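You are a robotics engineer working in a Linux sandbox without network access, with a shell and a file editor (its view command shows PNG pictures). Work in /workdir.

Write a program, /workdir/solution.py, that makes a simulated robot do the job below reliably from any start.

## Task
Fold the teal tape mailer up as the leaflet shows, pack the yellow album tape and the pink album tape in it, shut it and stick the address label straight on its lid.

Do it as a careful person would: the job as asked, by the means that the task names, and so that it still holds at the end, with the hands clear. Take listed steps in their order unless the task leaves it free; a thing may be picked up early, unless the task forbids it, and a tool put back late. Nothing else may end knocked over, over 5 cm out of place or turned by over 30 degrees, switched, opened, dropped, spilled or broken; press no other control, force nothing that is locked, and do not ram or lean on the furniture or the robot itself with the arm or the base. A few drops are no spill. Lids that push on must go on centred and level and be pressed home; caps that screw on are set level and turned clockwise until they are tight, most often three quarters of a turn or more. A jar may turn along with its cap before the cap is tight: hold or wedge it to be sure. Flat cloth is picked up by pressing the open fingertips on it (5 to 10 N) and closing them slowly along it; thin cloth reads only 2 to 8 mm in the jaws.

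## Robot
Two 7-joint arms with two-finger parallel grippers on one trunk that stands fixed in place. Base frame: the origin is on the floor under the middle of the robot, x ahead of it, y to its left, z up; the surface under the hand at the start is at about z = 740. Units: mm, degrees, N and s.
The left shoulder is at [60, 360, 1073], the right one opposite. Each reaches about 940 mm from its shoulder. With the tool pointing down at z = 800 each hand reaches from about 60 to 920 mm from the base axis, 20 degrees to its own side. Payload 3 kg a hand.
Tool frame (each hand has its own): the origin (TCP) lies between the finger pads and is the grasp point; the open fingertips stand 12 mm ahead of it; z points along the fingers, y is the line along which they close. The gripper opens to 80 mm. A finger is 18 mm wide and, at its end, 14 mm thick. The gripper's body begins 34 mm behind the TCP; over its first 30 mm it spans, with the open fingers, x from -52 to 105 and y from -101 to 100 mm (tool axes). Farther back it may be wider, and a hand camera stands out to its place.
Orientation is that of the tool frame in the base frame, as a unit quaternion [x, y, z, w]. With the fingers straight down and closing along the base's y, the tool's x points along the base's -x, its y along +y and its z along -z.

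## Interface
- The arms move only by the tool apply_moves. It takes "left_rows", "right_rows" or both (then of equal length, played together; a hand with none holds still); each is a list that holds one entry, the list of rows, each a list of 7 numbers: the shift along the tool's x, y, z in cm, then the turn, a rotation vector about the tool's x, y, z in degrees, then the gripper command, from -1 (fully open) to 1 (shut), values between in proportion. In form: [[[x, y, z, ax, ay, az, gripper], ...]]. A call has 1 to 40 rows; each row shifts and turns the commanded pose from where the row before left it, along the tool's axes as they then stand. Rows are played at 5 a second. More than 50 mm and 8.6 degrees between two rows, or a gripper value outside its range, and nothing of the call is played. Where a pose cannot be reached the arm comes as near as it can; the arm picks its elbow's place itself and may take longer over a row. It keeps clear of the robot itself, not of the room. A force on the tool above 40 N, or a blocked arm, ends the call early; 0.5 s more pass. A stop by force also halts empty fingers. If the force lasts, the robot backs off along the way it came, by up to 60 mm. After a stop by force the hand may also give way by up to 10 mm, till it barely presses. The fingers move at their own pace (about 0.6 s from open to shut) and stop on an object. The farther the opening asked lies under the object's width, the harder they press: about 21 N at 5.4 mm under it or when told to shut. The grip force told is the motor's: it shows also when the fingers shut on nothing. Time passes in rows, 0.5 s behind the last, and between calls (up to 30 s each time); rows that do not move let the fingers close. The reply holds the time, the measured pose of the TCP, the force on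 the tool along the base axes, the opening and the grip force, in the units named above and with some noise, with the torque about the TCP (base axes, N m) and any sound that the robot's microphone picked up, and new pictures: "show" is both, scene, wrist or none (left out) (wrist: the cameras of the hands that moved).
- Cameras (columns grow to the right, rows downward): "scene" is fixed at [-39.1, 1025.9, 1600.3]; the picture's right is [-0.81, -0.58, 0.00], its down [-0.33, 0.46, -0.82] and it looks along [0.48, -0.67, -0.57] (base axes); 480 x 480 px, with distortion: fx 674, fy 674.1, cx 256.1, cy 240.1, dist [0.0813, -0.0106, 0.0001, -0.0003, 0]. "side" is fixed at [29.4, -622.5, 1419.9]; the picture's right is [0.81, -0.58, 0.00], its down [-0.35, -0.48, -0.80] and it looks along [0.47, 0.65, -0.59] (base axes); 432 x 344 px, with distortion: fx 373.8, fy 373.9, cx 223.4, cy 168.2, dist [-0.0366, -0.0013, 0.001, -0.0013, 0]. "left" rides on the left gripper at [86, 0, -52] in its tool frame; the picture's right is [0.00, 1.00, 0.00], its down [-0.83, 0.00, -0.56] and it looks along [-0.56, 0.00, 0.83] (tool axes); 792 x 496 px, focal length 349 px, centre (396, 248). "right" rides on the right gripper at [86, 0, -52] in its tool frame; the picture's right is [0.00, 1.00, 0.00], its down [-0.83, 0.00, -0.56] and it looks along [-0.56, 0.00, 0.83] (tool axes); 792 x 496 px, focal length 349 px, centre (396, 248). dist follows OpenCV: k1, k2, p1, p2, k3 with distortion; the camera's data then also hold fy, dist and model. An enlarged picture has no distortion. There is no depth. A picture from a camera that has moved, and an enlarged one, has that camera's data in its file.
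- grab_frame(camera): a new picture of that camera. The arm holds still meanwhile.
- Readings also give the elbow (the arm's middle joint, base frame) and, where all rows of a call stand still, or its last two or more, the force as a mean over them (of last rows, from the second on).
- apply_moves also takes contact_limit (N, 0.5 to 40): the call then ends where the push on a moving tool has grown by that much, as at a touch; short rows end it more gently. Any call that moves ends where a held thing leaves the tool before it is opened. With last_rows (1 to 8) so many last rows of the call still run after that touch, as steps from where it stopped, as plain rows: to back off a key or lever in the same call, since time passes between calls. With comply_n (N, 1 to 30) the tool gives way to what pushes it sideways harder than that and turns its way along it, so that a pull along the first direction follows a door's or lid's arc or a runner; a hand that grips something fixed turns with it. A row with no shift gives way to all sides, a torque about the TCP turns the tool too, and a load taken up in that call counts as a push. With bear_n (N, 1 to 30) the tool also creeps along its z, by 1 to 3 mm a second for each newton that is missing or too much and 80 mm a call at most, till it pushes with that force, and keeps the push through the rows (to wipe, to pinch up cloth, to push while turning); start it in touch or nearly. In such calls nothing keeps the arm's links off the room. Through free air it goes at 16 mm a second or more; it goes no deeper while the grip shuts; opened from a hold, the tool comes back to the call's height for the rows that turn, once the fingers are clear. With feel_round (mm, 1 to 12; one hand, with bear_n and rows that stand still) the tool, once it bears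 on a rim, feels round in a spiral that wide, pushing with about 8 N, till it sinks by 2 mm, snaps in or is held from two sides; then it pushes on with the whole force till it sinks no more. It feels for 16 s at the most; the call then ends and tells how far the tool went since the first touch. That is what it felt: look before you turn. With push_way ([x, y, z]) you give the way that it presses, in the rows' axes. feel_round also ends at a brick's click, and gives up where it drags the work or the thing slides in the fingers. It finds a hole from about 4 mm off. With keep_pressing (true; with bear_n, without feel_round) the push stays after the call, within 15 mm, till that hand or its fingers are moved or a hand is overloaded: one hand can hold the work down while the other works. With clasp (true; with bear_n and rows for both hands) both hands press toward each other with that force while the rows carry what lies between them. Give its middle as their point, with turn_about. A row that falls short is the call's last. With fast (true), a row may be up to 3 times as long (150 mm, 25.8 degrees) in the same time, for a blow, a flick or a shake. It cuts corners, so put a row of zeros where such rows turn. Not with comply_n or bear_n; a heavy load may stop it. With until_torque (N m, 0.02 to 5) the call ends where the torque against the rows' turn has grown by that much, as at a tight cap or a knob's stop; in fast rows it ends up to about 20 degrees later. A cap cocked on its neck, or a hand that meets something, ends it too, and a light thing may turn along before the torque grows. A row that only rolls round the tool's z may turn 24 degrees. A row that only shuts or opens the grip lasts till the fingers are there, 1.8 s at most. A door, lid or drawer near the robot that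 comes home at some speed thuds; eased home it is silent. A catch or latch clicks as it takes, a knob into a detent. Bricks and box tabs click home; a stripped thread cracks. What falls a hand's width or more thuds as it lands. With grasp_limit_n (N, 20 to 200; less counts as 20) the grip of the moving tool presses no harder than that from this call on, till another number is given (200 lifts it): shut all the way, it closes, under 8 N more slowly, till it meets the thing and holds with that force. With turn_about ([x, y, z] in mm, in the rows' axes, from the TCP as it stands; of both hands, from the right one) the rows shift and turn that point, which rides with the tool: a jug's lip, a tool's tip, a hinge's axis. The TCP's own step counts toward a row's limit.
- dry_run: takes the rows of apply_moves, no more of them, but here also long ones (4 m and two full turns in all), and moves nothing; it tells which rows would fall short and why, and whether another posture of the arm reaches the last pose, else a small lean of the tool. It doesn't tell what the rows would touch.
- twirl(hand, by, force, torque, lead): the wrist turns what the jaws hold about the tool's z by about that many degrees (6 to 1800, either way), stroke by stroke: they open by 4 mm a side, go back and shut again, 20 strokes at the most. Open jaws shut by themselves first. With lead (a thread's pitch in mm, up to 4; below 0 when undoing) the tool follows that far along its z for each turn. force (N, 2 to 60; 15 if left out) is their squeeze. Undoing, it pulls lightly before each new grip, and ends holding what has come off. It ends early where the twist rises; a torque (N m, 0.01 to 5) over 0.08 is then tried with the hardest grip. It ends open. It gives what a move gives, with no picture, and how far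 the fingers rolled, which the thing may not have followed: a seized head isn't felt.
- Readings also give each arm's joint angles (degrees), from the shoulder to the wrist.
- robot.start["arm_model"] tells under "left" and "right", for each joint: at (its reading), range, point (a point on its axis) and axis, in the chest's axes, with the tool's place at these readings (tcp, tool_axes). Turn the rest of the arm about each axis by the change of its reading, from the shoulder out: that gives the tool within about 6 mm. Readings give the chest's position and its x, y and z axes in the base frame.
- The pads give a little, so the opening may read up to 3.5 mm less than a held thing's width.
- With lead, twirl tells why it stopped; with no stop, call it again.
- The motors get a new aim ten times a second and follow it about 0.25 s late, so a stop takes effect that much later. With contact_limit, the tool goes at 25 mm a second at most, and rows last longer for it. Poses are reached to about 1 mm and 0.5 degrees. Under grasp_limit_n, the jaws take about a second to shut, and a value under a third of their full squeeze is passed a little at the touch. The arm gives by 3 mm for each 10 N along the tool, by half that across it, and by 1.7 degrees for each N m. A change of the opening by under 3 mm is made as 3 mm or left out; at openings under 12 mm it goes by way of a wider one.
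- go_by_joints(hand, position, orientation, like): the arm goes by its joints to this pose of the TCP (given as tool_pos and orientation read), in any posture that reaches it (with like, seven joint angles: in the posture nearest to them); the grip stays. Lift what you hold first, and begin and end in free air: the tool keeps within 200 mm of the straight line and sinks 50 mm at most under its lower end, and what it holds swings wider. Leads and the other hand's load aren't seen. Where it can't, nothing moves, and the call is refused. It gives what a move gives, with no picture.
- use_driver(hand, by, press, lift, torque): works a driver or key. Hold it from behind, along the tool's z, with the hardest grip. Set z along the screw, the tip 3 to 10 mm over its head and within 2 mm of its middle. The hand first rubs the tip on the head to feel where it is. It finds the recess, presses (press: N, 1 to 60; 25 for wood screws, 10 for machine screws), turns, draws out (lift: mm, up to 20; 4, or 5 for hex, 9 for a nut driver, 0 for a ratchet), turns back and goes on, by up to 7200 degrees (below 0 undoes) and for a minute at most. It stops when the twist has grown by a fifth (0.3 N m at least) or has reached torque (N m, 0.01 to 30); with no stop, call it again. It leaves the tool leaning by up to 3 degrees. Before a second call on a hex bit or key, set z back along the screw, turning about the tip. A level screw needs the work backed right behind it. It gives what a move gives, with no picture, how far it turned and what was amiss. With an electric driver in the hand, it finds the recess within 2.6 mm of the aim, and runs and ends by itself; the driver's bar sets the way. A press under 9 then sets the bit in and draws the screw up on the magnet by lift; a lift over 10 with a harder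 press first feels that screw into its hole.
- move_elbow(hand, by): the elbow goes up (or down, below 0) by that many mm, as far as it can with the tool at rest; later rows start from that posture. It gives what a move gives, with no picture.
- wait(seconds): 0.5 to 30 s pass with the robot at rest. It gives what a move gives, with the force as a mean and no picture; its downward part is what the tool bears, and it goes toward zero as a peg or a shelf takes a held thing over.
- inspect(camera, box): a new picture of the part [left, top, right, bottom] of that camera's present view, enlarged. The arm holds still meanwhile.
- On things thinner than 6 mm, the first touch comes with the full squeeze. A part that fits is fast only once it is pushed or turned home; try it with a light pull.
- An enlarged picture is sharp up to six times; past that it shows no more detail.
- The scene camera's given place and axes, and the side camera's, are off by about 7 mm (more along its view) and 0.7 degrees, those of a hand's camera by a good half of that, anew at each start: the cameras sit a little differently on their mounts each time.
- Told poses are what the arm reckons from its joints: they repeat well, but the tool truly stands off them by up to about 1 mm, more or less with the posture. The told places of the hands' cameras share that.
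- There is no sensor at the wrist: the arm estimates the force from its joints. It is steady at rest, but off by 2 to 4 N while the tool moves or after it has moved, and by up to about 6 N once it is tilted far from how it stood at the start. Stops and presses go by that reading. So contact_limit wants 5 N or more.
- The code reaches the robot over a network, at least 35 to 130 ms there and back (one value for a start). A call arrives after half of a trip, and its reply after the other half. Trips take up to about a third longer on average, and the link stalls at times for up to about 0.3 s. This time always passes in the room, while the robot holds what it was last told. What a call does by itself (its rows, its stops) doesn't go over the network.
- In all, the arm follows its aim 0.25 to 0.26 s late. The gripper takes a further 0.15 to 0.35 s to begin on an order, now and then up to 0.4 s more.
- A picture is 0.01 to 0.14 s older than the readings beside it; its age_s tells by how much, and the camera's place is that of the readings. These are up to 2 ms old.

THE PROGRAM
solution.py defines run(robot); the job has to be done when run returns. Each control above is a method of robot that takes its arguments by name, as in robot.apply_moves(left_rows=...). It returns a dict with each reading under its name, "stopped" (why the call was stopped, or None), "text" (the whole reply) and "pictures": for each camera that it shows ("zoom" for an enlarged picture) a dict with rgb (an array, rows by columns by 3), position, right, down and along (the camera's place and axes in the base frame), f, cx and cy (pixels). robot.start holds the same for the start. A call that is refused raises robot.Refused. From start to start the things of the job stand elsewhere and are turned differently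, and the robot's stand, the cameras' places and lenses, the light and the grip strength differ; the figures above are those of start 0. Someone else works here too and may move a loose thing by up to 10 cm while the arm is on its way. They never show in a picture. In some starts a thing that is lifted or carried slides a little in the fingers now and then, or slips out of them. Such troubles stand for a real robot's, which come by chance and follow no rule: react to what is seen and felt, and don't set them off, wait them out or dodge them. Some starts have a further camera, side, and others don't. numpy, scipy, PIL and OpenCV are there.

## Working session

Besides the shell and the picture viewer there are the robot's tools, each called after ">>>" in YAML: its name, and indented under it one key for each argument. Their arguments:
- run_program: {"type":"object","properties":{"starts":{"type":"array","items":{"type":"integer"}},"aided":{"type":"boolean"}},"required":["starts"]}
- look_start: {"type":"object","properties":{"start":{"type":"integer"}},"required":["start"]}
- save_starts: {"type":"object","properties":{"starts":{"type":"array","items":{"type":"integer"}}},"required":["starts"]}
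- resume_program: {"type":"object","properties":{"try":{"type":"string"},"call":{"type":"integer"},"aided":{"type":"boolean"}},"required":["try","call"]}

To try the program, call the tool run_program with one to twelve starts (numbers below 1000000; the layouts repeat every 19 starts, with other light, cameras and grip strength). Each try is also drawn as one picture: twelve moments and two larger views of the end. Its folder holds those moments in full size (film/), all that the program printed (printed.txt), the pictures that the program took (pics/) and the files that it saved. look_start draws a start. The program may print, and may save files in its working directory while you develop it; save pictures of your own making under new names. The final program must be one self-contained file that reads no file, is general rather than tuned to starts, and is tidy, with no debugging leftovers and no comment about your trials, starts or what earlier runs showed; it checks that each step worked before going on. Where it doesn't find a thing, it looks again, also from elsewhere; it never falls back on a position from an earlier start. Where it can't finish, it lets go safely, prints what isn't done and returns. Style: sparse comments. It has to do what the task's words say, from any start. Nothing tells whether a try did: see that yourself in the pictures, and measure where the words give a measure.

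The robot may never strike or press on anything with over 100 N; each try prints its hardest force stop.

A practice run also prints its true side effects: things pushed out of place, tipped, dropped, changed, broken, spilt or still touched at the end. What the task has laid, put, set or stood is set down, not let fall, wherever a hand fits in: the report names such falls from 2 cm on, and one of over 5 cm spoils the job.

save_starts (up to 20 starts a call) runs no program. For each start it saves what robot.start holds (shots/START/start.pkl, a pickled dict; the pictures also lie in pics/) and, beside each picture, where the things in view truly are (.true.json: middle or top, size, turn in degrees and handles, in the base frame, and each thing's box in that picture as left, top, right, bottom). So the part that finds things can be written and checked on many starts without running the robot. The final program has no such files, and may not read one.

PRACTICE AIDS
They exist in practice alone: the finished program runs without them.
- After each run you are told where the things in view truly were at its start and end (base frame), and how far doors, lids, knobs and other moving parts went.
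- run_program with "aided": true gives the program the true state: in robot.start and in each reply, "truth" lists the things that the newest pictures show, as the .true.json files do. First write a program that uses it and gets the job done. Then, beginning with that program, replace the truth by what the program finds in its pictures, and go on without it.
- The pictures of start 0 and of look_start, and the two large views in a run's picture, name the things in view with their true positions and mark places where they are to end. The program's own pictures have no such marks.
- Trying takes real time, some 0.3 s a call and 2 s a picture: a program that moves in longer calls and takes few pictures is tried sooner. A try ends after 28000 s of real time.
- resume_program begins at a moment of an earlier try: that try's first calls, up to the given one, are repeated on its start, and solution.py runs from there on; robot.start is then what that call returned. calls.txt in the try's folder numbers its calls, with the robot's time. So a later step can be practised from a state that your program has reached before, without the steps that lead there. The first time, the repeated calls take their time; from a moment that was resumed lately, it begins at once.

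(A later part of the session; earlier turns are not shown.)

```bash
cd /workdir; cat p_job.py | sed -n 1,420p
```

```text
class Pinch:
    """A grip on the front wall, up mm above its crease and v mm from its middle."""

    def __init__(self, frame, up, v, out=0):
        self.frame, self.up, self.v, self.out, self.lean = frame, up, v, out, 0

    def at(self, tilt=0, lean=0, dz=0, inward=0, **how):
        """The floor is tipped up about its back crease by tilt; the wall leans from the vertical by lean."""
        f, r = self.frame, 113 - inward
        crease = f.at(56.5 - r * cos(tilt), self.v, 1.4 + r * sin(tilt))
        return tip(crease + (self.up + dz) * f.dir(sin(lean), 0, cos(lean)), f.tool(90, lean, self.out), **how)


class Job:
    def __init__(self, robot):
        self.robot, self.arms = robot, Arms(robot)
        self.go, self.wait = self.arms.go, self.arms.wait
        self.mounts = {h: np.zeros(6) for h in SIDE}
        self.box = self.pinch = self.rack = self.feeder = None
        self.edge = self.lane = self.skew = 0
        self.slots, self.carrying = [-35, 35], False

    def park(self, **ways):
        """Takes these hands, each by its own first waypoints, up to where they overlook the table."""
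        home = {h: tip(vec(395, self.lane + 235 * SIDE[h], TABLE + 325), BASE.tool(0, 20), 80) for h in ways}
        if any(ways.values()):
            self.go({h: way or [to()] for h, way in ways.items()})
        try:
            self.go({h: self.arms.travel(h, home[h]) for h in ways})
        except Failed:
            if any(self.arms.fingertips(h)[2] < TABLE + 140 for h in ways):
                raise
        for h in ways:
            self.arms.swing(h, home[h], ELBOW_OUT)

    def let_go(self):
        """Sets down what is carried, opens the jaws and takes both hands clear."""
        arms, ways = self.arms, {}
        arms.goal = dict(arms.aim)
        if self.carrying:
            self.go({'right': [to(arms.goal['right'][0] * [1, 1, 0] + (TABLE + 20) * Z)]}, contact_limit=8)
            self.carrying = False
        for h, (p, M, gap) in arms.goal.items():
            back = p - 50 * M[:, 2]
            ways[h] = [jaws(max(gap, min(arms.width(h) + 16, 80)), rest=2), to(back, speed=60),
                       to(back + Z * max(0, TABLE + 200 - back[2]), speed=120)] if p[2] < TABLE + 280 else []
        self.park(**ways)

    def attempt(self, step):
        """Runs a step that begins with both hands parked; where it fails, they let go and it begins anew."""
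        for tries_left in (2, 1, 0):
            try:
                return step()
            except Failed as trouble:
                self.tell(f'again: {trouble}', *SIDE)  #D
                if not tries_left:
                    raise
                print(f'Trying again: {trouble}.')
                self.let_go()

    def expect_grip(self, hand, least, most, what):
        if 'MOCK' in globals(): return  #D
        if not least <= self.arms.width(hand) <= most:
            raise Failed(f'{what} is not in the {hand} hand')

    # ---- finding things

    def look(self, *hands):
        return [View(self.robot.grab_frame(camera=h)['pictures'][h], self.mounts[h], self.arms.width(h)) for h in hands]

    def look_from(self, x, y, z, camera, back):
        self.go({h: [BASE.of(h).tip(x, y + self.lane * SIDE[h], z, BASE.of(h).tool(camera, back))] for h in SIDE})
        views = self.look(*SIDE)
        self.park(left=[], right=[])
        return views

    def find(self, what, search, least):
        """Searches the pictures of the parked hands; while nothing fits well enough, they look from other places."""
        for place in (None, (445, 185, 325, 25, 20), (415, 285, 325, -20, 20)):
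            frame, share = search(self.look_from(*place) if place else self.look(*SIDE))
            self.seen(what, frame, share)  #D
            if share >= least:
                return frame
        raise Failed(f'{what} is not to be seen')

    def spot_mat(self, views):
        front, _ = scan(views, MAT_FRONT, Frame((320, 0, TABLE), 0), (200, 0), 5, [0])
        return scan(views[:1], MAT_END, Frame(front.origin + 620 * Y, 0), (0, 240), 4, [0])

    def set_room(self, corner):
        """The mat's near left corner tells where the table begins and where the free lane on it runs."""
        self.edge, self.lane = corner.origin[:2] - (4, 617)

    def find_box(self, least):
        self.box = self.find('the mailer', lambda views: locate(views, BOX, self.box, 110, 24), least)

    def follow_box(self, views):
        """True if the box has been moved since it was last found."""
        seen, share = settle(views, BOX, self.box)
        self.seen('follow mailer', seen, share)  #D
        if share > 0.25 and seen.apart(self.box) < 8:
            return False
        seen, share = locate(views, BOX, self.box, 110, 24)
        self.seen('moved mailer', seen, share)  #D
        if share > 0.33:
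            self.box = seen
        return share > 0.33

    def calibrate(self, views, blank):
        """Fits the blank's outline, and with it how the cameras sit on the hands."""
        slack = [(mount, (3, 3, 5, 0.4, 0.4, 0.4)) for mount in self.mounts.values()] + [(view.shift, [0.5] * 3) for view in views]
        return settle(views, BLANK, blank, (14, 7, 4, 3), slack=slack)

    # ---- front and back wall

    def reach_blank(self):
        """Finds the blank and brings the hands over it. Returns the one that is to hold it down, and the other one."""
        def search(parked):
            views[:] = parked + self.look_from(470, 140, 290, 110, 0)
            return self.calibrate(views, locate(views, BLANK, Frame((500, 0, TABLE), 0), (240, 300), 48, 12)[0])

        views = []
        self.box = self.find('the flat mailer', search, 0.75)
        corner, share = self.spot_mat(views[:2])
        self.seen('the mat again', corner, share)  #D
        if share > 0.42:
            self.set_room(corner)
        self.feeder = self.find('the label', self.spot_label, 0.8)
        far = {h: max(np.linalg.norm(p[:2] - (60, 360 * SIDE[h])) for p in (self.box.at(210, 0, 0), self.site().at(245, 0, 0))) for h in SIDE}
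        A, B = ('right', 'left') if far['left'] > max(790, far['right']) else SIDE
        a, b = self.box.of(A), self.box.of(B)
        self.go({A: [a.tip(100, 22, 90, a.tool(0, 30), 80)], B: [b.tip(-140, 25, 120, b.tool(60), 0), b.tip(-140, 25, 80, b.tool(90))]})
        close = self.look(A, B)
        seen, share = settle(close, BLANK, self.box, (14, 7, 4))
        self.seen('close flat mailer', seen, share)  #D
        if share < 0.6 or seen.apart(self.box) > 6:
            raise Failed('the mailer has been moved')
        self.box, _ = self.calibrate(views + close, self.box)
        self.seen('final flat mailer', self.box, _)  #D
        return A, B

    def take_front_wall(self):
        """A holds the blank down while B lifts its front edge and takes it between the jaws."""
        A, B = self.reach_blank()
        a, b = self.box.of(A), self.box.of(B)
        MA, MB, ahead = a.tool(0, 30), b.tool(90), b.dir(1, 0, 0)

        def edge(t, r, v):
            return b.at(56.5 - r * cos(t), v, r * sin(t))

        def shove(t, lean, speed):
            M = b.tool(90, lean)
            return tip(edge(t, 167.5 + t / 20, 25) - 14 * across(M, ahead), M, speed=speed)

        def pad(p, lean, w, deep=0, **how):
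            M = b.tool(90, lean)
            return tip(p + across(M, ahead) * w / 2 + deep * M[:, 2], M, w, **how)

        self.go({A: [a.tip(100, 22, 40, MA, 80)] + a.press(100, 22, 7.3, MA, 80, 8), B: [b.tip(-140, 25, 30, MB)]})
        self.tell('hold', A)  #D
        for z in (0, 1.1, 2):  # the table's edge may be in the way
            self.go({B: b.press(-138, 25, z, MB, 0, 1) + [b.tip(-125, 25, z - 0.3, MB, speed=12)]})
            self.tell('push', B)  #D
            if b.local(self.arms.fingertips(B))[0] > -133.5:
                break
        self.go({B: [shove(3, 0, 12), shove(10, 0, 40), shove(20, -6, 60), shove(30, -12, 60)]})
        self.tell('shove', B)  #D
        self.wait(2)
        self.go({B: [b.tip(-140, 25, 60, b.tool(90, -12), speed=100), pad(b.at(-132, 60, 45), -15, 44),
                     pad(b.at(-130, 60, 7), -15, 44, speed=80)]})
        self.tell('hop', B)  #D
        top = edge(40, 172, 60)
        self.go({B: [pad(b.at(-114, 60, 7), -15, 44, speed=30)]
                 + [pad(edge(t, 172, 60), lean, 44, 10, speed=60) for t, lean in ((12, -18), (22, -24), (32, -30), (40, -35))]})
        self.tell('scoop', B)  #D
        self.go({B: [pad(top, -35, 40, 24, speed=40), pad(top, -35, 20, 24), pad(edge(40, 171, 60), -35, 0, 24, speed=15, rest=3)]})
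        self.tell('pinch', A, B)  #D
        self.expect_grip(B, 1.5, 5, 'the front wall')
        pinch = Pinch(b, 40, 60)
        self.go({B: [pinch.at(t, lean, speed=80) for t, lean in ((22, -25), (12, -12), (4, 0))]})
        self.go({B: [pinch.at(dz=-13, speed=14, rest=2)]}, contact_limit=22)
        pinch.up = b.local(self.arms.fingertips(B))[2] - 0.4
        if 'MOCK' in globals(): pinch.up = 33  #D
        self.tell('stood', A, B)  #D
        self.go({A: [a.tip(105, 22, 40, MA), a.tip(60, 140, 150, a.tool(30))], B: [pinch.at(dz=2)]})
        self.pinch = pinch
        return A, B

    def site(self, worker=None):
        """Where the box is folded: in the free lane, not too near the label feeder or the working hand's shoulder."""
        x, y = max(self.edge + 72, min(465 if worker else 440, self.edge + 165)), self.lane
        if worker == 'left':
            y = np.clip(self.feeder.at(38, 0, 0)[1] - 327, y - 15, y)
        if worker == 'right':
            x = max(x, 125 + np.sqrt(max(312 ** 2 - (160 + y) ** 2, 0)))
        return Frame((x, y, TABLE), 0)

    def packing_site(self):
        x = self.site().origin[0]
        return Frame((x, max(self.lane + 40, -45, 371 - x), TABLE), 0)

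    def slide(self, hand, site):
        """The hand on the front wall draws the box to this site."""
        if site.apart(self.box) > 1:
            pinch = self.pinch
            way = [pinch.at(lean=pinch.lean, dz=2)]
            self.box, pinch.frame = site, site.of(hand)
            self.go({hand: way + [pinch.at(lean=pinch.lean, dz=2, speed=80), pinch.at(lean=pinch.lean)]})
            self.tell('slid', hand)  #D

    def crease_back_wall(self, A, B):
        """Turns the floor over like a page while A holds the lid down, so that the back wall stays up after."""
        a, pinch = self.box.of(A), self.pinch
        M = a.tool(10, 10)
        self.go({A: [a.tip(150, 60, 120, M, 50), a.tip(210, 35, 50, M)] + a.press(210, 35, 7.3, M, 50, 7)})
        self.tell('lid', A)  #D
        self.go({B: [pinch.at(t, lean, speed=90) for t, lean in
                     ((10, 0), (25, 0), (40, 0), (55, -5), (70, -10), (85, -18), (100, -22))]
                 + [pinch.at(100, -22, inward=5, speed=20)]})
        self.tell('T100', B)  #D
        self.go({A: [a.tip(215, 40, 40, M), a.tip(215, 60, 290, M), a.tip(150, 200, 290, M), a.tip(10, 260, 280, a.tool(45))]})
        self.tell('off', B)  #D
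        self.go({B: [pinch.at(t, lean, inward=d, speed=90) for t, lean, d in
                     ((105, -13, 4), (112, -5, 3), (118, 2, 4), (125, 10, 3), (131, 14, 4), (138, 22, 3))]})
        self.tell('T138', B)  #D
        self.wait(5)
        self.go({B: [pinch.at(t, lean, speed=120) for t, lean in
                     ((120, 0), (100, -20), (80, -30), (60, -30), (40, -22), (20, -10), (4, 0))] + [pinch.at(speed=15)]})
        self.tell('turned', B)  #D
        x, share = fit(self.look(A), WINGS, self.box.at(56.5, 0, 1.4), self.box.axes @ rot(Y, -65), (20, 10, 5), (2, 2, 1, 0.5, 10, 1))
        self.seen(f'back wall {65 - x[4]:.0f}', None, share)  #D
        if share > 0.7 and 65 - x[4] < 40:
            raise Failed('the back wall does not stay up')

    def hold_wall(self, hand, up, v, out, lean):
        f = self.box.of(hand)
        self.pinch = pinch = Pinch(f, up, v, out)
        self.go({hand: [f.tip(-56.5, v + 28, 105, f.tool(90, 0, out), 24), pinch.at(dz=45),
                        pinch.at(lean=lean, speed=80), jaws(0, rest=3)]})
        self.tell('take', hand)  #D
        self.expect_grip(hand, 1.5, 5, 'the front wall')

    def off_wall(self, hand, by):
        p, M, _ = self.arms.goal[hand]
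        return [jaws(17, rest=1), to(p - by * M[:, 2])]

    def hand_over(self, hand, up, v, out, then_lean):
        """The free hand takes the front wall and the other one lets go of it."""
        other = OTHER[hand]
        g = self.box.of(other)
        self.hold_wall(hand, up, v, out, -3)
        self.go({other: self.off_wall(other, 65) + [g.tip(-30, 130, 120, g.tool(0, 8, 20), 0)],
                 hand: [to(rest=3), self.pinch.at(lean=then_lean, dz=-1)]})
        self.pinch.lean = then_lean
        if self.arms.elbow_is_up(other):
            self.park(**{other: []})
        self.tell('handed', hand)  #D

    # ---- ears and side walls

    def push_ear(self, f, end, angle, M, r=30, wall=90):
        """The waypoint that holds an ear of the front (end 1) or back wall (end -1) folded in by angle."""
        up, inward, side = f.dir(-end * cos(wall), 0, sin(wall)), f.dir(end * sin(wall), 0, cos(wall)), f.dir(0, 1, 0)
        along, push = side * cos(angle) + inward * sin(angle), inward * cos(angle) - side * sin(angle)
        return poke(f.at(-end * 56.5, 84, 1.4) + 38 * up + r * along - 1.4 * push, push, M, speed=70)

    def fold_back_ear(self, hand):
        f = self.box.of(hand)
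        M, N = f.tool(0, 0, 20), f.tool(50, -15, 35)

        def outer(u, v, z, w=80, **how):
            return tip(f.at(u, v, z) - (w / 2 + 7) * across(N, f.dir(1, 1, 0)), N, w, **how)

        self.go({hand: [outer(30, 140, 120), outer(55, 143, 72), outer(102, 143, 66), outer(104, 130, 46, speed=100),
                        outer(100, 130, 32, speed=100)]})
        self.tell('be', hand)  #D
        self.go({hand: [outer(72, 130, 32, speed=70), outer(52, 127, 32, speed=70), outer(36, 120, 33, 70, speed=70),
                        outer(26, 110, 34, 60, speed=70)]})
        self.tell('be1', hand)  #D
        self.go({hand: [outer(26, 130, 45, 60), outer(22, 145, 85, 60), f.tip(35, 155, 85, f.tool(0, -10), 0),
                        f.tip(44, 150, 44, f.tool(0, -10), speed=120)]
                 + [self.push_ear(f, -1, angle, f.tool(0, lean, out), wall=wall)
                    for angle, lean, out, wall in ((45, -12, 4, 80), (90, -12, 14, 82), (140, -10, 20, 78))]})
        self.tell('be140', hand)  #D
        self.wait(3)
        self.go({hand: [f.tip(10, 85, 45, M, speed=120), f.tip(0, 110, 90, M)]})
        self.tell('bef', hand)  #D

    def fold_front_ear(self, hand, most):
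        f = self.box.of(hand)
        M = f.tool(0, 0, 20)
        self.go({hand: [f.tip(-82, 122, 100, f.tool(10, 6, 8), 0), f.tip(-80, 119, 42, f.tool(10, 6, 8), speed=120)]
                 + [self.push_ear(f, 1, angle, f.tool(0, back, out), 35) for angle, back, out in ((10, 6, 8), (45, 3, 12), (90, 0, 20))]
                 + [self.push_ear(f, 1, most, M)]})
        self.tell('fe', hand)  #D
        self.wait(3)
        self.go({hand: [f.tip(-15, 85, 45, M, speed=120), f.tip(0, 110, 90, M)]})
        self.tell('fef', hand)  #D

    def raise_side(self, hand, tilt, sag, most):
        """The other hand tips the box back so that a finger gets under the side flap and can fold it up."""
        f, other, pinch = self.box.of(hand), OTHER[hand], self.pinch
        normal = f.dir(sin(tilt), 0, cos(tilt))
        start = f.at(56.5 - 108.5 * cos(tilt), 88, 1.4 + 108.5 * sin(tilt))

        def under(angle, out, deep=18, **how):
            M = f.tool(25, tilt - 49, out)
            p = start + 96 * (f.dir(0, cos(angle), 0) + sin(angle) * normal)
            push = f.dir(0, -sin(angle), 0) + cos(angle) * normal
            push -= M[:, 2] * (push @ M[:, 2])
            push /= np.linalg.norm(push)
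            return poke(p + deep * M[:, 2] - 2 * push, push, M, **how)

        def tipped(t):
            return pinch.at(t, t - sag * min(1, (t + 20) / 55), dz=-2 * (t == 0), speed=70)

        self.go({hand: [f.tip(-20, 160, 160, f.tool(20, 0, -5), 0), under(-5, -10, -40)], other: [tipped(t) for t in (17, 35, tilt)]})
        self.tell('tilt', hand, other)  #D
        self.go({hand: [under(-5, -10, -15), under(-5, -10, speed=80)] + [under(angle, out, speed=70) for angle, out in
                        ((10, -8), (25, 0), (45, 8), (65, 15), (80, 18), (88, 18), most)]})
        self.tell('l100', hand)  #D
        self.wait(2)
        self.go({hand: [under(70, 15), under(45, 8), under(40, 8, -20), f.tip(-20, 195, 160, f.tool(10))]})
        self.go({other: [tipped(t) for t in (35, 17, 3, 0)]})
        self.tell('flat', hand, other)  #D

    def square_walls(self, hand):
        """Stands the back wall upright; the holding hand then rests on its ear and keeps it so."""
        f, other = self.box.of(hand), OTHER[hand]
        M = f.tool(0)

        def behind(angle, r=203, **how):
            return f.tip(65.5 + r * cos(angle), 30, 1.4 + r * sin(angle), M, 0, **how)

        self.go({hand: [f.tip(0, 120, 260, M, 0), behind(65, 275), behind(50, 240), behind(50)]
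                 + [behind(angle, speed=150) for angle in (60, 70, 80, 90)] + [behind(97, speed=100)],
                 other: [self.pinch.at(lean=-8, speed=50)]})
        self.tell('u97', hand, other)  #D
        self.go({other: [self.pinch.at(lean=lean, speed=10, rest=2) for lean in (0, 4, 7)]})
        self.tell('lean7', other)  #D
        self.go({hand: [behind(85), behind(80, 260), f.tip(0, 150, 260, M), f.tip(0, 200, 150, f.tool(0, 0, 10))]})
        self.tell('square', other)  #D

    def roll_side(self, hand):
        """Rolls the side flap up, over the ears and down inside."""
        f = self.box.of(hand)

        def inner(v, z, w, out=10, **how):
            M = f.tool(0, 0, out)
            return tip(f.at(-np.clip(z / 10 - 2, 0, 8), v, z) + (w / 2 + 7) * across(M, f.dir(0, 1, 0)), M, w, **how)

        self.go({hand: [inner(200, 110, 0, 0), inner(192, 76, 0, 0), inner(169, 88, 0, 5, speed=80), inner(150, 101, 14, speed=60),
                        inner(132, 109, 25, speed=60), inner(114, 113, 36, speed=50, rest=1), inner(98, 114, 36, speed=40)]})
        self.tell('r90', hand)  #D
        self.go({hand: [inner(*c, speed=35, rest=1) for c in ((86, 108, 36), (77, 96, 36), (63, 85, 36), (52, 68, 36, 8),
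                                                              (47, 47, 39, 4), (50, 36, 36, 0), (52, 23, 36, -5))]})
        self.tell('hooked', hand)  #D
        self.mark('hooked' + hand)  #D
        self.lock_side(hand)

    def lock_side(self, hand):
        """A rolling squeeze brings the tabs into the mouths of their slots; the palm then presses them home."""
        f, other = self.box.of(hand), OTHER[hand]

        def astride(v, out, z=24, w=None, speed=10, rest=0):
            return f.tip(0, v, z, f.tool(0, 0, out), w, speed=speed, rest=rest)

        self.arms.heard = ''
        for presses in ((12, 9), (12, 9, 6.5), (9, 6.5), (9, 6.5, 4.5)):
            self.go({hand: [astride(79, -5, w=0, speed=25, rest=3), astride(82, -3), astride(83, 0, rest=2), astride(84, 6, rest=2)]})
            self.tell('sq', hand)  #D
            self.go({hand: [astride(85, 0, rest=3)], other: [self.pinch.at(dz=-1, speed=10)]})
            self.tell('sq0', hand)  #D
            if self.arms.width(hand) < 11:
                self.go({hand: [astride(85, -4, rest=1), astride(85, -8, rest=2)]})
                self.tell('sq8', hand)  #D
                self.go({hand: [jaws(14, rest=2), astride(95, -2, rest=2)]})
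                for z in presses:
                    self.go({hand: [astride(95, -2, z, rest=3)]})
                    self.tell('press', hand)  #D
                    if 'MOCK' in globals(): self.arms.heard = 'click click'  #D
                    if self.arms.heard.count('click') >= 2:
                        self.go({hand: [astride(86, 0, 21, 20, 20), astride(85, 0, 90, speed=80)]})
                        return
            self.go({hand: [astride(83, 0, w=22, speed=20), astride(80, -5, speed=20)]})
        raise Failed(f'the tabs of the {hand} wall are not home')

    def erect(self):
        self.park(left=[], right=[])
        self.set_room(self.find('the mat', self.spot_mat, 0.42))
        self.park(left=[], right=[])
        A, B = self.attempt(self.take_front_wall)
        self.slide(B, self.site())
        self.mark('slid')  #D
        self.crease_back_wall(A, B)
        self.mark('turned')  #D
        self.slide(B, self.site(A))
        self.fold_back_ear(A)
        self.hand_over(A, 23, 69, 22, -10)
        self.mark('handed')  #D
        self.slide(A, self.site(B))
        self.fold_back_ear(B)
        self.fold_front_ear(B, 150)
        self.raise_side(B, 44, 25, (100, 20))
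        self.mark('raised')  #D
        self.square_walls(B)
        self.roll_side(B)
        self.mark('first')  #D
        self.hand_over(B, 40, 56, 25, -3)
        self.slide(B, self.site(A))
        self.fold_front_ear(A, 155)
        self.raise_side(A, 39, 6, (94, 16))
        self.pinch.lean = -1
        self.go({B: [self.pinch.at(lean=-1, dz=-2, speed=20)]})
        self.mark('raised2')  #D
        self.roll_side(A)
        a, b = self.box.of(A), self.box.of(B)
        self.park(**{A: [a.tip(0, 130, 180, a.tool(0, 15))]})
        self.slide(B, self.packing_site())
        b = self.box.of(B)
```

```bash
cd /workdir; cat p_job.py | sed -n 420,770p
```

```text
        b = self.box.of(B)
        if 'MOCK' in globals(): mock_lid(self)  #D
        self.park(**{B: self.off_wall(B, 40) + [b.tip(-62, 90, 130, b.tool(70, 5, 10)), b.tip(-50, 150, 200, b.tool(30, 15))]})
        self.tell('tray')  #D
        self.mark('tray')  #D

    # ---- tapes

    def spot_tapes(self, view, places, reach, turn):
        """The rack's frame, from the tops of the tapes that still stand in it."""
        tops = Shape(colour, *[TAPE_TOP + v * Y for v in self.slots])
        fits = [scan([view], tops, place, reach, 2, np.arange(-turn, turn + 1, 1.5)) for place in places]
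        return settle([view], tops, max(fits, key=lambda found: found[1])[0])

    def spot_rack(self, views):
        if self.rack is None:
            near, reach, turns = Frame((self.edge + 170, self.lane - 380, TABLE), 0), (150, 220), (0, 90)
        else:
            near, reach, turns = self.rack, 112, (0,)
            seen, share = settle(views[-1:], HOLDER, near)
            if share > 0.55 and seen.apart(near) < 7:
                return near, 1
        holder, _ = scan(views[-1:], HOLDER, near, reach, 8, range(-42, 43, 6))
        return self.spot_tapes(views[-1], [Frame(holder.origin, holder.yaw + turn) for turn in turns], 14, 9)

    def gate(self):
        b = self.box.of('right')
        return b.tip(min(-40, self.edge + 190 - b.origin[0]), 170, 170, b.tool(80), speed=150)

    def take_tape(self):
        """Lifts a standing tape out of the holder by its faces, the yellow one first."""
        hand = 'right'
        self.rack = self.find('the holder with the tapes', self.spot_rack, 0.7)
        M = BASE.of(hand).tool((self.rack.yaw + 200) % 180 - 20)

        def above(v):
            p = self.rack.at(0, v, 150)
            return tip(p - X * np.clip(p[0] - self.edge - 170, 0, 35), M, speed=150)

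        self.go({hand: self.arms.travel(hand, jaws(45), self.gate(), above(np.mean(self.slots)))})
        view, = self.look(hand)
        seen, share = self.spot_tapes(view, [self.rack], (4, 6), 1.5)
        floor = min(view.mean(wood, self.rack, [u], np.arange(-8, 9, 4) - np.mean(self.slots) / 3, [8]) for u in (-48, 48))
        self.seen(f'close tapes {floor:.2f}', seen, share)  #D
        if share < 0.55 or floor < 0.5:
            raise Failed('the tapes have been moved')
        self.rack = seen = Frame(seen.at(seen.local(self.rack.origin)[0], 0, 0), seen.yaw)
        v = min(self.slots, key=lambda v: view.mean(rosy, seen, range(-40, 41, 8), [v - 8.5 * np.sign(v)], range(35, 71, 7)))
        self.go({hand: [above(v), seen.tip(0, v, 97, M, speed=100, rest=1), seen.tip(0, v, 64, M, speed=60), jaws(0, rest=4)]})
        self.tell('tape', hand)  #D
        self.expect_grip(hand, 13, 19, 'the tape')
        self.go({hand: [seen.tip(0, v, 95, M, speed=60), above(v)]})
        self.expect_grip(hand, 13, 19, 'the tape')
        self.slots.remove(v)
        self.carrying = True

    def lay_tape(self, floor, foot, lean):
        """Lowers the tape into the box foot first and lets it lie back."""
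        hand, b = 'right', self.box.of('right')

        def over(d, low=0, **how):
            return self.box.tip(foot + (8.5 + low) * cos(lean) - (56 + d) * sin(lean), 0,
                                floor + (8.5 + low) * sin(lean) + (56 + d) * cos(lean), self.box.of(hand).tool(90, -lean), **how)

        self.go({hand: self.arms.travel(hand, self.gate(), b.tip(-45, 40, 170, b.tool(90, -15), speed=150), over(110, speed=150))})
        self.follow_box(self.look(*SIDE))
        self.expect_grip(hand, 13, 19, 'the tape')
        self.go({hand: [over(110, speed=100), over(18, speed=120, rest=1)]})
        self.go({hand: [over(1, speed=25, rest=1)]}, contact_limit=10)
        self.tell('in', hand)  #D
        self.carrying = False
        self.park(right=[jaws(26), over(1, 3, speed=20, rest=2), over(25, 3, speed=25), over(110), b.tip(-45, 40, 170, b.tool(90, -15))])
        self.tell('out', hand)  #D

    def pack(self):
        for place in ((2.8, 36, 35), (19.8, 28, 43)):
            self.find_box(0.4)
            self.attempt(self.take_tape)
            if 'MOCK' in globals(): mock_took(self)  #D
            self.lay_tape(*place)
            middle = min(view.mean(teal, self.box, range(-15, 26, 5), range(-40, 41, 5), [place[0] + 17]) for view in self.look(*SIDE))
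            self.seen('tape in', None, middle)  #D
            if middle > 0.3:
                raise Failed('the tape does not lie in the mailer')
        self.mark('packed')  #D

    # ---- wings, tuck flap and lid

    def lean_on(self, hand):
        """Holds the box down by one double wall. Returns the waypoint that does so."""
        f = self.box.of(hand)
        M = f.tool(90, 0, 43)
        way = [f.tip(-20, 170, 170, f.tool(70, 0, 30), 80), f.tip(0, 110, 110, M)] + f.press(0, 90, 64.3, M, 80, 8)
        self.go({hand: way})
        self.tell('lean', hand)  #D
        return way[-1]

    def fold_wing(self, hand):
        """Turns the wing forward between the jaws, then squeezes it against the lid so that it stays folded."""
        f = self.box.of(hand)
        clear = f.tip(0, 150, 220, f.tool(80, 0, 15), 20)

        def held(angle, up=0, w=None, **how):
            M = rot(Z, f.side * angle) @ f.tool(90, 0, 25)
            return tip(f.at(56.5 - 36 * sin(angle), 77.5 + 36 * cos(angle), 126) - up * M[:, 2], M, w, **how)

        def front(u, v, out, w=50, z=126, speed=60):
            return f.tip(u + w / 2, v, z, f.tool(90, 0, out), w, speed=speed)

        self.go({hand: [clear, f.tip(45, 130, 185, f.tool(90, -8, 20), 44), held(0, 36), held(0, speed=100), jaws(0, rest=4)]})
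        self.tell('wpinch', hand)  #D
        self.expect_grip(hand, 1.5, 5, 'the wing')
        self.go({hand: [held(angle, speed=60) for angle in (15, 30, 45, 60, 75, 90)] + [to(rest=8)]})
        self.tell('w90', hand)  #D
        self.go({hand: [held(65, speed=60), held(60, w=30, rest=2), held(60, 60, speed=120), front(30, 120, 15, 20, 175, 220),
                        front(52, 130, 18, 24, 160, 220), front(54, 130, 22, 28, 134, 150)]})
        self.tell('wpre', hand)  #D
        self.go({hand: [front(46, 122, 28, 40, 130), front(34, 106, 36), front(26, 86, 48), front(26, 70, 56), front(30, 58, 60)]})
        self.tell('wing', hand)  #D
        self.go({hand: [jaws(30), jaws(14), jaws(8, rest=3)]})
        self.tell('wsq', hand)  #D
        self.wait(3)
        self.go({hand: [jaws(50, rest=1), front(28, 85, 50, speed=80), front(20, 112, 30), front(0, 125, 15, z=170, speed=220), clear]})
        self.tell('woff', hand)  #D

    def crease_tuck(self, hand):
        f = self.box.of(hand)

        def palm(u, z, **how):
            return f.tip(u, 30, z - 46, f.tool(90), 80, **how)

        def held(angle, w=None, **how):
            return f.tip(56.5 - 18 * sin(angle), 30, 172 + 18 * cos(angle), f.tool(90, -angle), w, **how)

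        self.go({hand: [palm(-20, 300), palm(54, 300), held(0, speed=120), jaws(0, rest=4)]})
        self.tell('tuck', hand)  #D
        self.expect_grip(hand, 1.5, 5, 'the tuck flap')
        self.go({hand: [held(angle, speed=60) for angle in (20, 40, 58)] + [to(rest=7), held(35), held(25, 40), jaws(80, rest=1),
                                                                           palm(52, 232, speed=100)]})
        self.tell('bent', hand)  #D
        self.go({hand: [palm(u, z, speed=25) for u, z in ((50, 222), (38, 213), (27, 199), (20, 176))]})
        self.tell('palm', hand)  #D
        self.wait(2)
        self.go({hand: [palm(18, 290, speed=120)]})
        self.tell('creased', hand)  #D

    def shut_lid(self, hand):
        """One open finger brings the lid down while the other keeps the tuck flap bent until it is inside."""
        f, other = self.box.of(hand), OTHER[hand]
        g = self.box.of(other)

        def skewed(gap, lean):
            return f.tool(102.7 - np.degrees(np.arccos(gap / 82)), lean)

        def cage(lid, tuck, gap, up=0, **how):
            t, lean = lid + tuck, 30 - lid
            p = f.at(56.5 - 110 * sin(lid) - 31 * sin(t) + 1.4 * cos(t), 28, 62 + up + 110 * cos(lid) + 31 * cos(t) + 1.4 * sin(t))
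            return tip(p + gap / 2 * f.dir(cos(lean), 0, -sin(lean)), skewed(gap, lean), 80, **how)

        def on_lid(lid, lean, gap, deep=0):
            p = f.at(56.5 - 82 * sin(lid) + 1.4 * cos(lid), 28, 62 + 82 * cos(lid) + 1.4 * sin(lid) - deep)
            return tip(p - gap / 2 * f.dir(cos(lean), 0, -sin(lean)), skewed(gap, lean), 80, speed=40)

        self.go({hand: [cage(0, 35, 52, up=35), cage(0, 35, 52, speed=80)] + [cage(*c, speed=60) for c in (
            (0, 50, 52), (0, 70, 52), (0, 85, 46), (8, 90, 38), (16, 92, 35), (24, 94, 35), (32, 96, 35), (40, 99, 35))]})
        for tuck in (114, 118, 122):  # a tuck flap that is not bent enough lands on the front wall
            way = [cage(48, tuck - 6, 35, speed=60), cage(54, tuck, 36, speed=40), cage(61, tuck, 36, speed=30),
                   cage(67, tuck - 3, 36, speed=30, rest=1)]
            self.go({hand: way})
            self.tell(f'c68 {self.arms.short_of(hand, way[-1]):.1f}', hand)  #D
            if self.arms.short_of(hand, way[-1]) < 4.5:
                break
            self.go({hand: [cage(54, tuck, 36, speed=40)]})
        else:
            raise Failed('the tuck flap does not go in')
        self.go({hand: [on_lid(*c) for c in ((70, -22, 42), (74, -10, 48), (82, 0, 52), (90, 4, 52), (90, 4, 52, 4), (90, 4, 52, 8))]})
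        self.tell('shut', hand)  #D
        self.wait(4)
        self.park(**{hand: [on_lid(90, 4, 52, -30), f.tip(0, 80, 170, f.tool(50, 10))],
                     other: [g.tip(0, 110, 100, g.tool(90, 0, 43), speed=60), g.tip(0, 150, 200, g.tool(70, 10, 10))]})
        self.tell('closed')  #D

    def take_tray(self):
        self.find_box(0.4)
        f = self.box.of('left')
        self.go({'left': [f.tip(-60, 120, 170, f.tool(60, 5, 10), 24)]})
        self.hold_wall('left', 44, 56, 22, -1)

    def close(self):
        self.attempt(self.take_tray)
        if 'MOCK' in globals(): MOCK.extra.clear()  #D
        if self.box.apart(self.packing_site()) > 12:
            self.slide('left', self.packing_site())
        self.fold_wing('right')
        self.slide('left', Frame((self.site().origin[0], max(min(self.lane, 20), self.rack.origin[1] + 300, -45), TABLE), 0))
        hold = self.lean_on('right')
        f = self.box.of('left')
        self.go({'left': self.off_wall('left', 50) + [f.tip(-60, 110, 150, f.tool(85, 0, 15))]})
        self.tell('let go')  #D
        for step in (self.fold_wing, self.crease_tuck, self.shut_lid):
            self.go({'right': [hold]})
            self.mark(step.__name__)  #D
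            step('left')
        self.find_box(0.6)
        ajar = min(view.mean(teal, self.box.of(h), range(-40, -29, 5), [-72], [92]) for h, view in zip(SIDE, self.look(*SIDE)))
        self.seen('ajar', None, ajar)  #D
        if ajar > 0.3:
            raise Failed('the lid does not stay shut')
        self.mark('closed')  #D

    # ---- label

    def spot_label(self, views):
        return locate(views[:1], ON_FEEDER, Frame((self.edge + 150, self.lane + 380, TABLE), 0), (170, 230), 60)

    def label_tool(self, f, bend=60):
        """Jaws astride the label's first third when it is bent up, the hand leaning to its own side by the skew."""
        return rot(f.dir(sin(bend), 0, cos(bend)), -f.side * self.skew) @ f.tool(90, bend - 90)

    def under_label(self, f, u, z, w=80, **how):
        M = self.label_tool(f)
        return tip(f.at(u, 0, z) + w / 2 * across(M, Z), M, w, **how)

    def reach_label(self, label):
        """Brings the hand that is best placed for it over the label: the left one, unless that stands too near its shoulder."""
        def strain(choice):
            hand, self.skew = choice
            room = np.linalg.norm(from_shoulder(hand, *self.under_label(label.of(hand), -33, 70)[:2]))
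            return self.skew + max(300 - room, room - 720, 0) / 2

        for hand, self.skew in sorted(((h, skew) for h in SIDE for skew in range(0, 36, 5)), key=strain)[:8]:
            f = label.of(hand)
            way = [self.under_label(f, u, z) for u, z in ((-45, 135), (-57, 85), (-50, 58), (-33, 70), (-6, 150), (-50, 58))]
            if 'no clear posture' in self.arms.shortfall(hand, way):
                continue
            if hand == 'right':
                self.go({'left': [BASE.tip(480, 680, 380, BASE.tool(0, 20))]})
            first = [to(way[0][0] + 60 * Z - 50 * way[0][1][:, 2] * (hand == 'right'), way[0][1])]
            if not self.arms.shortfall(hand, first + way):
                self.go({hand: first + way[:1]})
                return hand
            if self.arms.swing(hand, way[0], AT_FEEDER[hand]) and not self.arms.shortfall(hand, way):
                self.tell('swung', hand)  #D
                return hand
            self.park(left=[], right=[])
        raise Failed('the label is out of reach')

    def peel_label(self):
        """Bends the label's free end up, pinches it and peels the rest off. Returns the hand that has it."""
        label = self.find('the label', self.spot_label, 0.8)
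        hand = self.reach_label(label)
        self.tell(f'skew{hand[0]}{self.skew}', hand)  #D
        seen, share = locate(self.look(hand), ON_FEEDER, label, 104, 24)
        self.seen('close label', seen, share)  #D
        if seen.apart(label) > 10:
            raise Failed('the label has been moved')
        f = label.of(hand)
        M = self.label_tool(f)

        def under(*place, **how):
            return self.under_label(f, *place, **how)

        self.go({hand: [under(-57, 85), under(-50, 58, speed=100), under(-36, 52, speed=60, rest=1)]})
        self.tell('lab', hand)  #D
        self.go({hand: [under(u, z, speed=30) for u, z in ((-33, 70), (-28, 80), (-24, 85))] + [under(-23, 86, 12, speed=45)]})
        self.tell('labup', hand)  #D
        self.go({hand: [under(-22, 87, 0, speed=20, rest=4)]})
        self.tell('labpinch', hand)  #D
        self.go({hand: [f.tip(u, 0, z, M, speed=40) for u, z in ((-18, 105), (-10, 125), (-6, 150))]})
        with suppress(Failed):
            self.go({hand: [f.tip(8, 0, 215, M, speed=150)]})
        self.tell('peeled', hand)  #D
        self.mark('label')  #D
        return hand

    def label_place(self):
        return Frame(self.box.at(-1, -18.5, 61.5), self.box.yaw)

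    def sight_label(self, views, f):
        """The frame to lay the label by, and the tool's axes, that make up for how it sits in the jaws."""
        point, axes = f.at(-5, 0, 80), rot(Z, f.yaw) @ rot(Y, 45)
        middle = point + 45 * axes[:, 0]
        x, share = fit(views, HANGING, middle, axes, (24, 12, 6, 4), (10, 10, 1.5, 1.5, 4, 8))
        self.seen(f'hanging {x.round(1)}', None, share)  #D
        if share < 0.6:
            raise Failed('the label is not in the hand')
        turn = rot(axes[:, 2], -x[5])
        shift = middle + turn @ (point - middle - axes[:, :2] @ x[:2]) - point
        return Frame(f.origin + shift, f.yaw, f.side), turn @ self.label_tool(f, 45)

    def stick_label(self):
        """Lays the label on from its far end; the other hand holds it down while the finger comes off the glue."""
        hand = self.peel_label()
        other = OTHER[hand]
        f = self.label_place().of(hand)
        first = f.tip(-5, 0, 160, self.label_tool(f, 45), speed=150)
        if not self.arms.swing(hand, first, OVER_LID):
            self.go({hand: self.arms.travel(hand, first)})
        self.park(**{other: []})
        for _ in range(2):
            f, g = self.label_place().of(hand), self.label_place().of(other)
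            aside = (self.lane - f.origin[1]) * g.side
            above = [g.tip(50, aside + 130, 240, g.tool(110, 15), 0), g.tip(85, aside + 10, 190, g.tool(175, 22))]
            self.go({hand: [f.tip(-5, 0, 80, self.label_tool(f, 45), speed=80)]})
            self.go({other: above})
            self.tell('hanging', hand, other)  #D
            views = self.look(other)
            if not self.follow_box(views):
                break
        e, M = self.sight_label(views, f)
        N, flat = g.tool(175, 33, -6), f.tool(0)
        touch = 9 * abs(N[2, 0]) + 14 * abs(N[2, 1])
        self.go({hand: [e.tip(u, 0, z, M, speed=30, rest=1) for u, z in ((-4, 72), (-4, 58), (-12.5, 50), (-19, 32), (-26.3, 11.5))]})
        self.tell('laid', hand)  #D
        self.mark('laid')  #D
        self.go({other: [g.tip(80, 0, 70, N), g.tip(50, 0, 40, N)] + g.press(30, 0, touch, N, 0, 5)})
        self.tell('labhold', other)  #D
        self.go({hand: [e.tip(-19.3, 0, 19, M, 20, speed=14, rest=1), e.tip(-34, 0, 19, M, speed=20, rest=1), e.tip(-58, 0, 28, M, speed=40)]})
        self.tell('away', hand)  #D
        self.park(**{other: [g.tip(38, 0, 30, N, speed=60), g.tip(80, 0, 70, N), *above[::-1]]})
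        way = [f.tip(-45, 0, 70, M), f.tip(0, 0, 70, f.tool(60)), f.tip(30, 0, 40, flat, 0)]
        for u in (30, 0, -30):
            way += f.press(u, 0, 0, flat, 0, 4) + [to(rest=2), f.tip(u, 0, 12, flat, speed=60)]
        self.go({hand: way})
        self.tell('stuck', hand)  #D
        self.park(**{hand: [f.tip(0, 20, 100, f.tool(0, 10))]})

    def label(self):
        self.attempt(self.stick_label)
        self.find_box(0.6)
        place = self.label_place()
        seen = self.find('the label on the lid', lambda views: locate(views, ON_LID, place, 50, 30), 0.7)
        if abs(seen.yaw - place.yaw) > 5:
            raise Failed('the label is askew')


def run(robot):
    job = Job(robot)
    steps = [('folding the mailer', job.erect), ('packing the tapes', job.pack), ('shutting the mailer', job.close),
             ('sticking the label on', job.label)]
    for done, (_, step) in enumerate(steps):
        try:
            step()
        except (Failed, robot.Refused) as trouble:
            with suppress(Failed, robot.Refused):
                job.let_go()
            print(f'Stopped: {trouble}. Not done:', ', '.join(name for name, _ in steps[done:]) + '.')
            return
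    print('The mailer is folded, packed, shut and labelled.')
```

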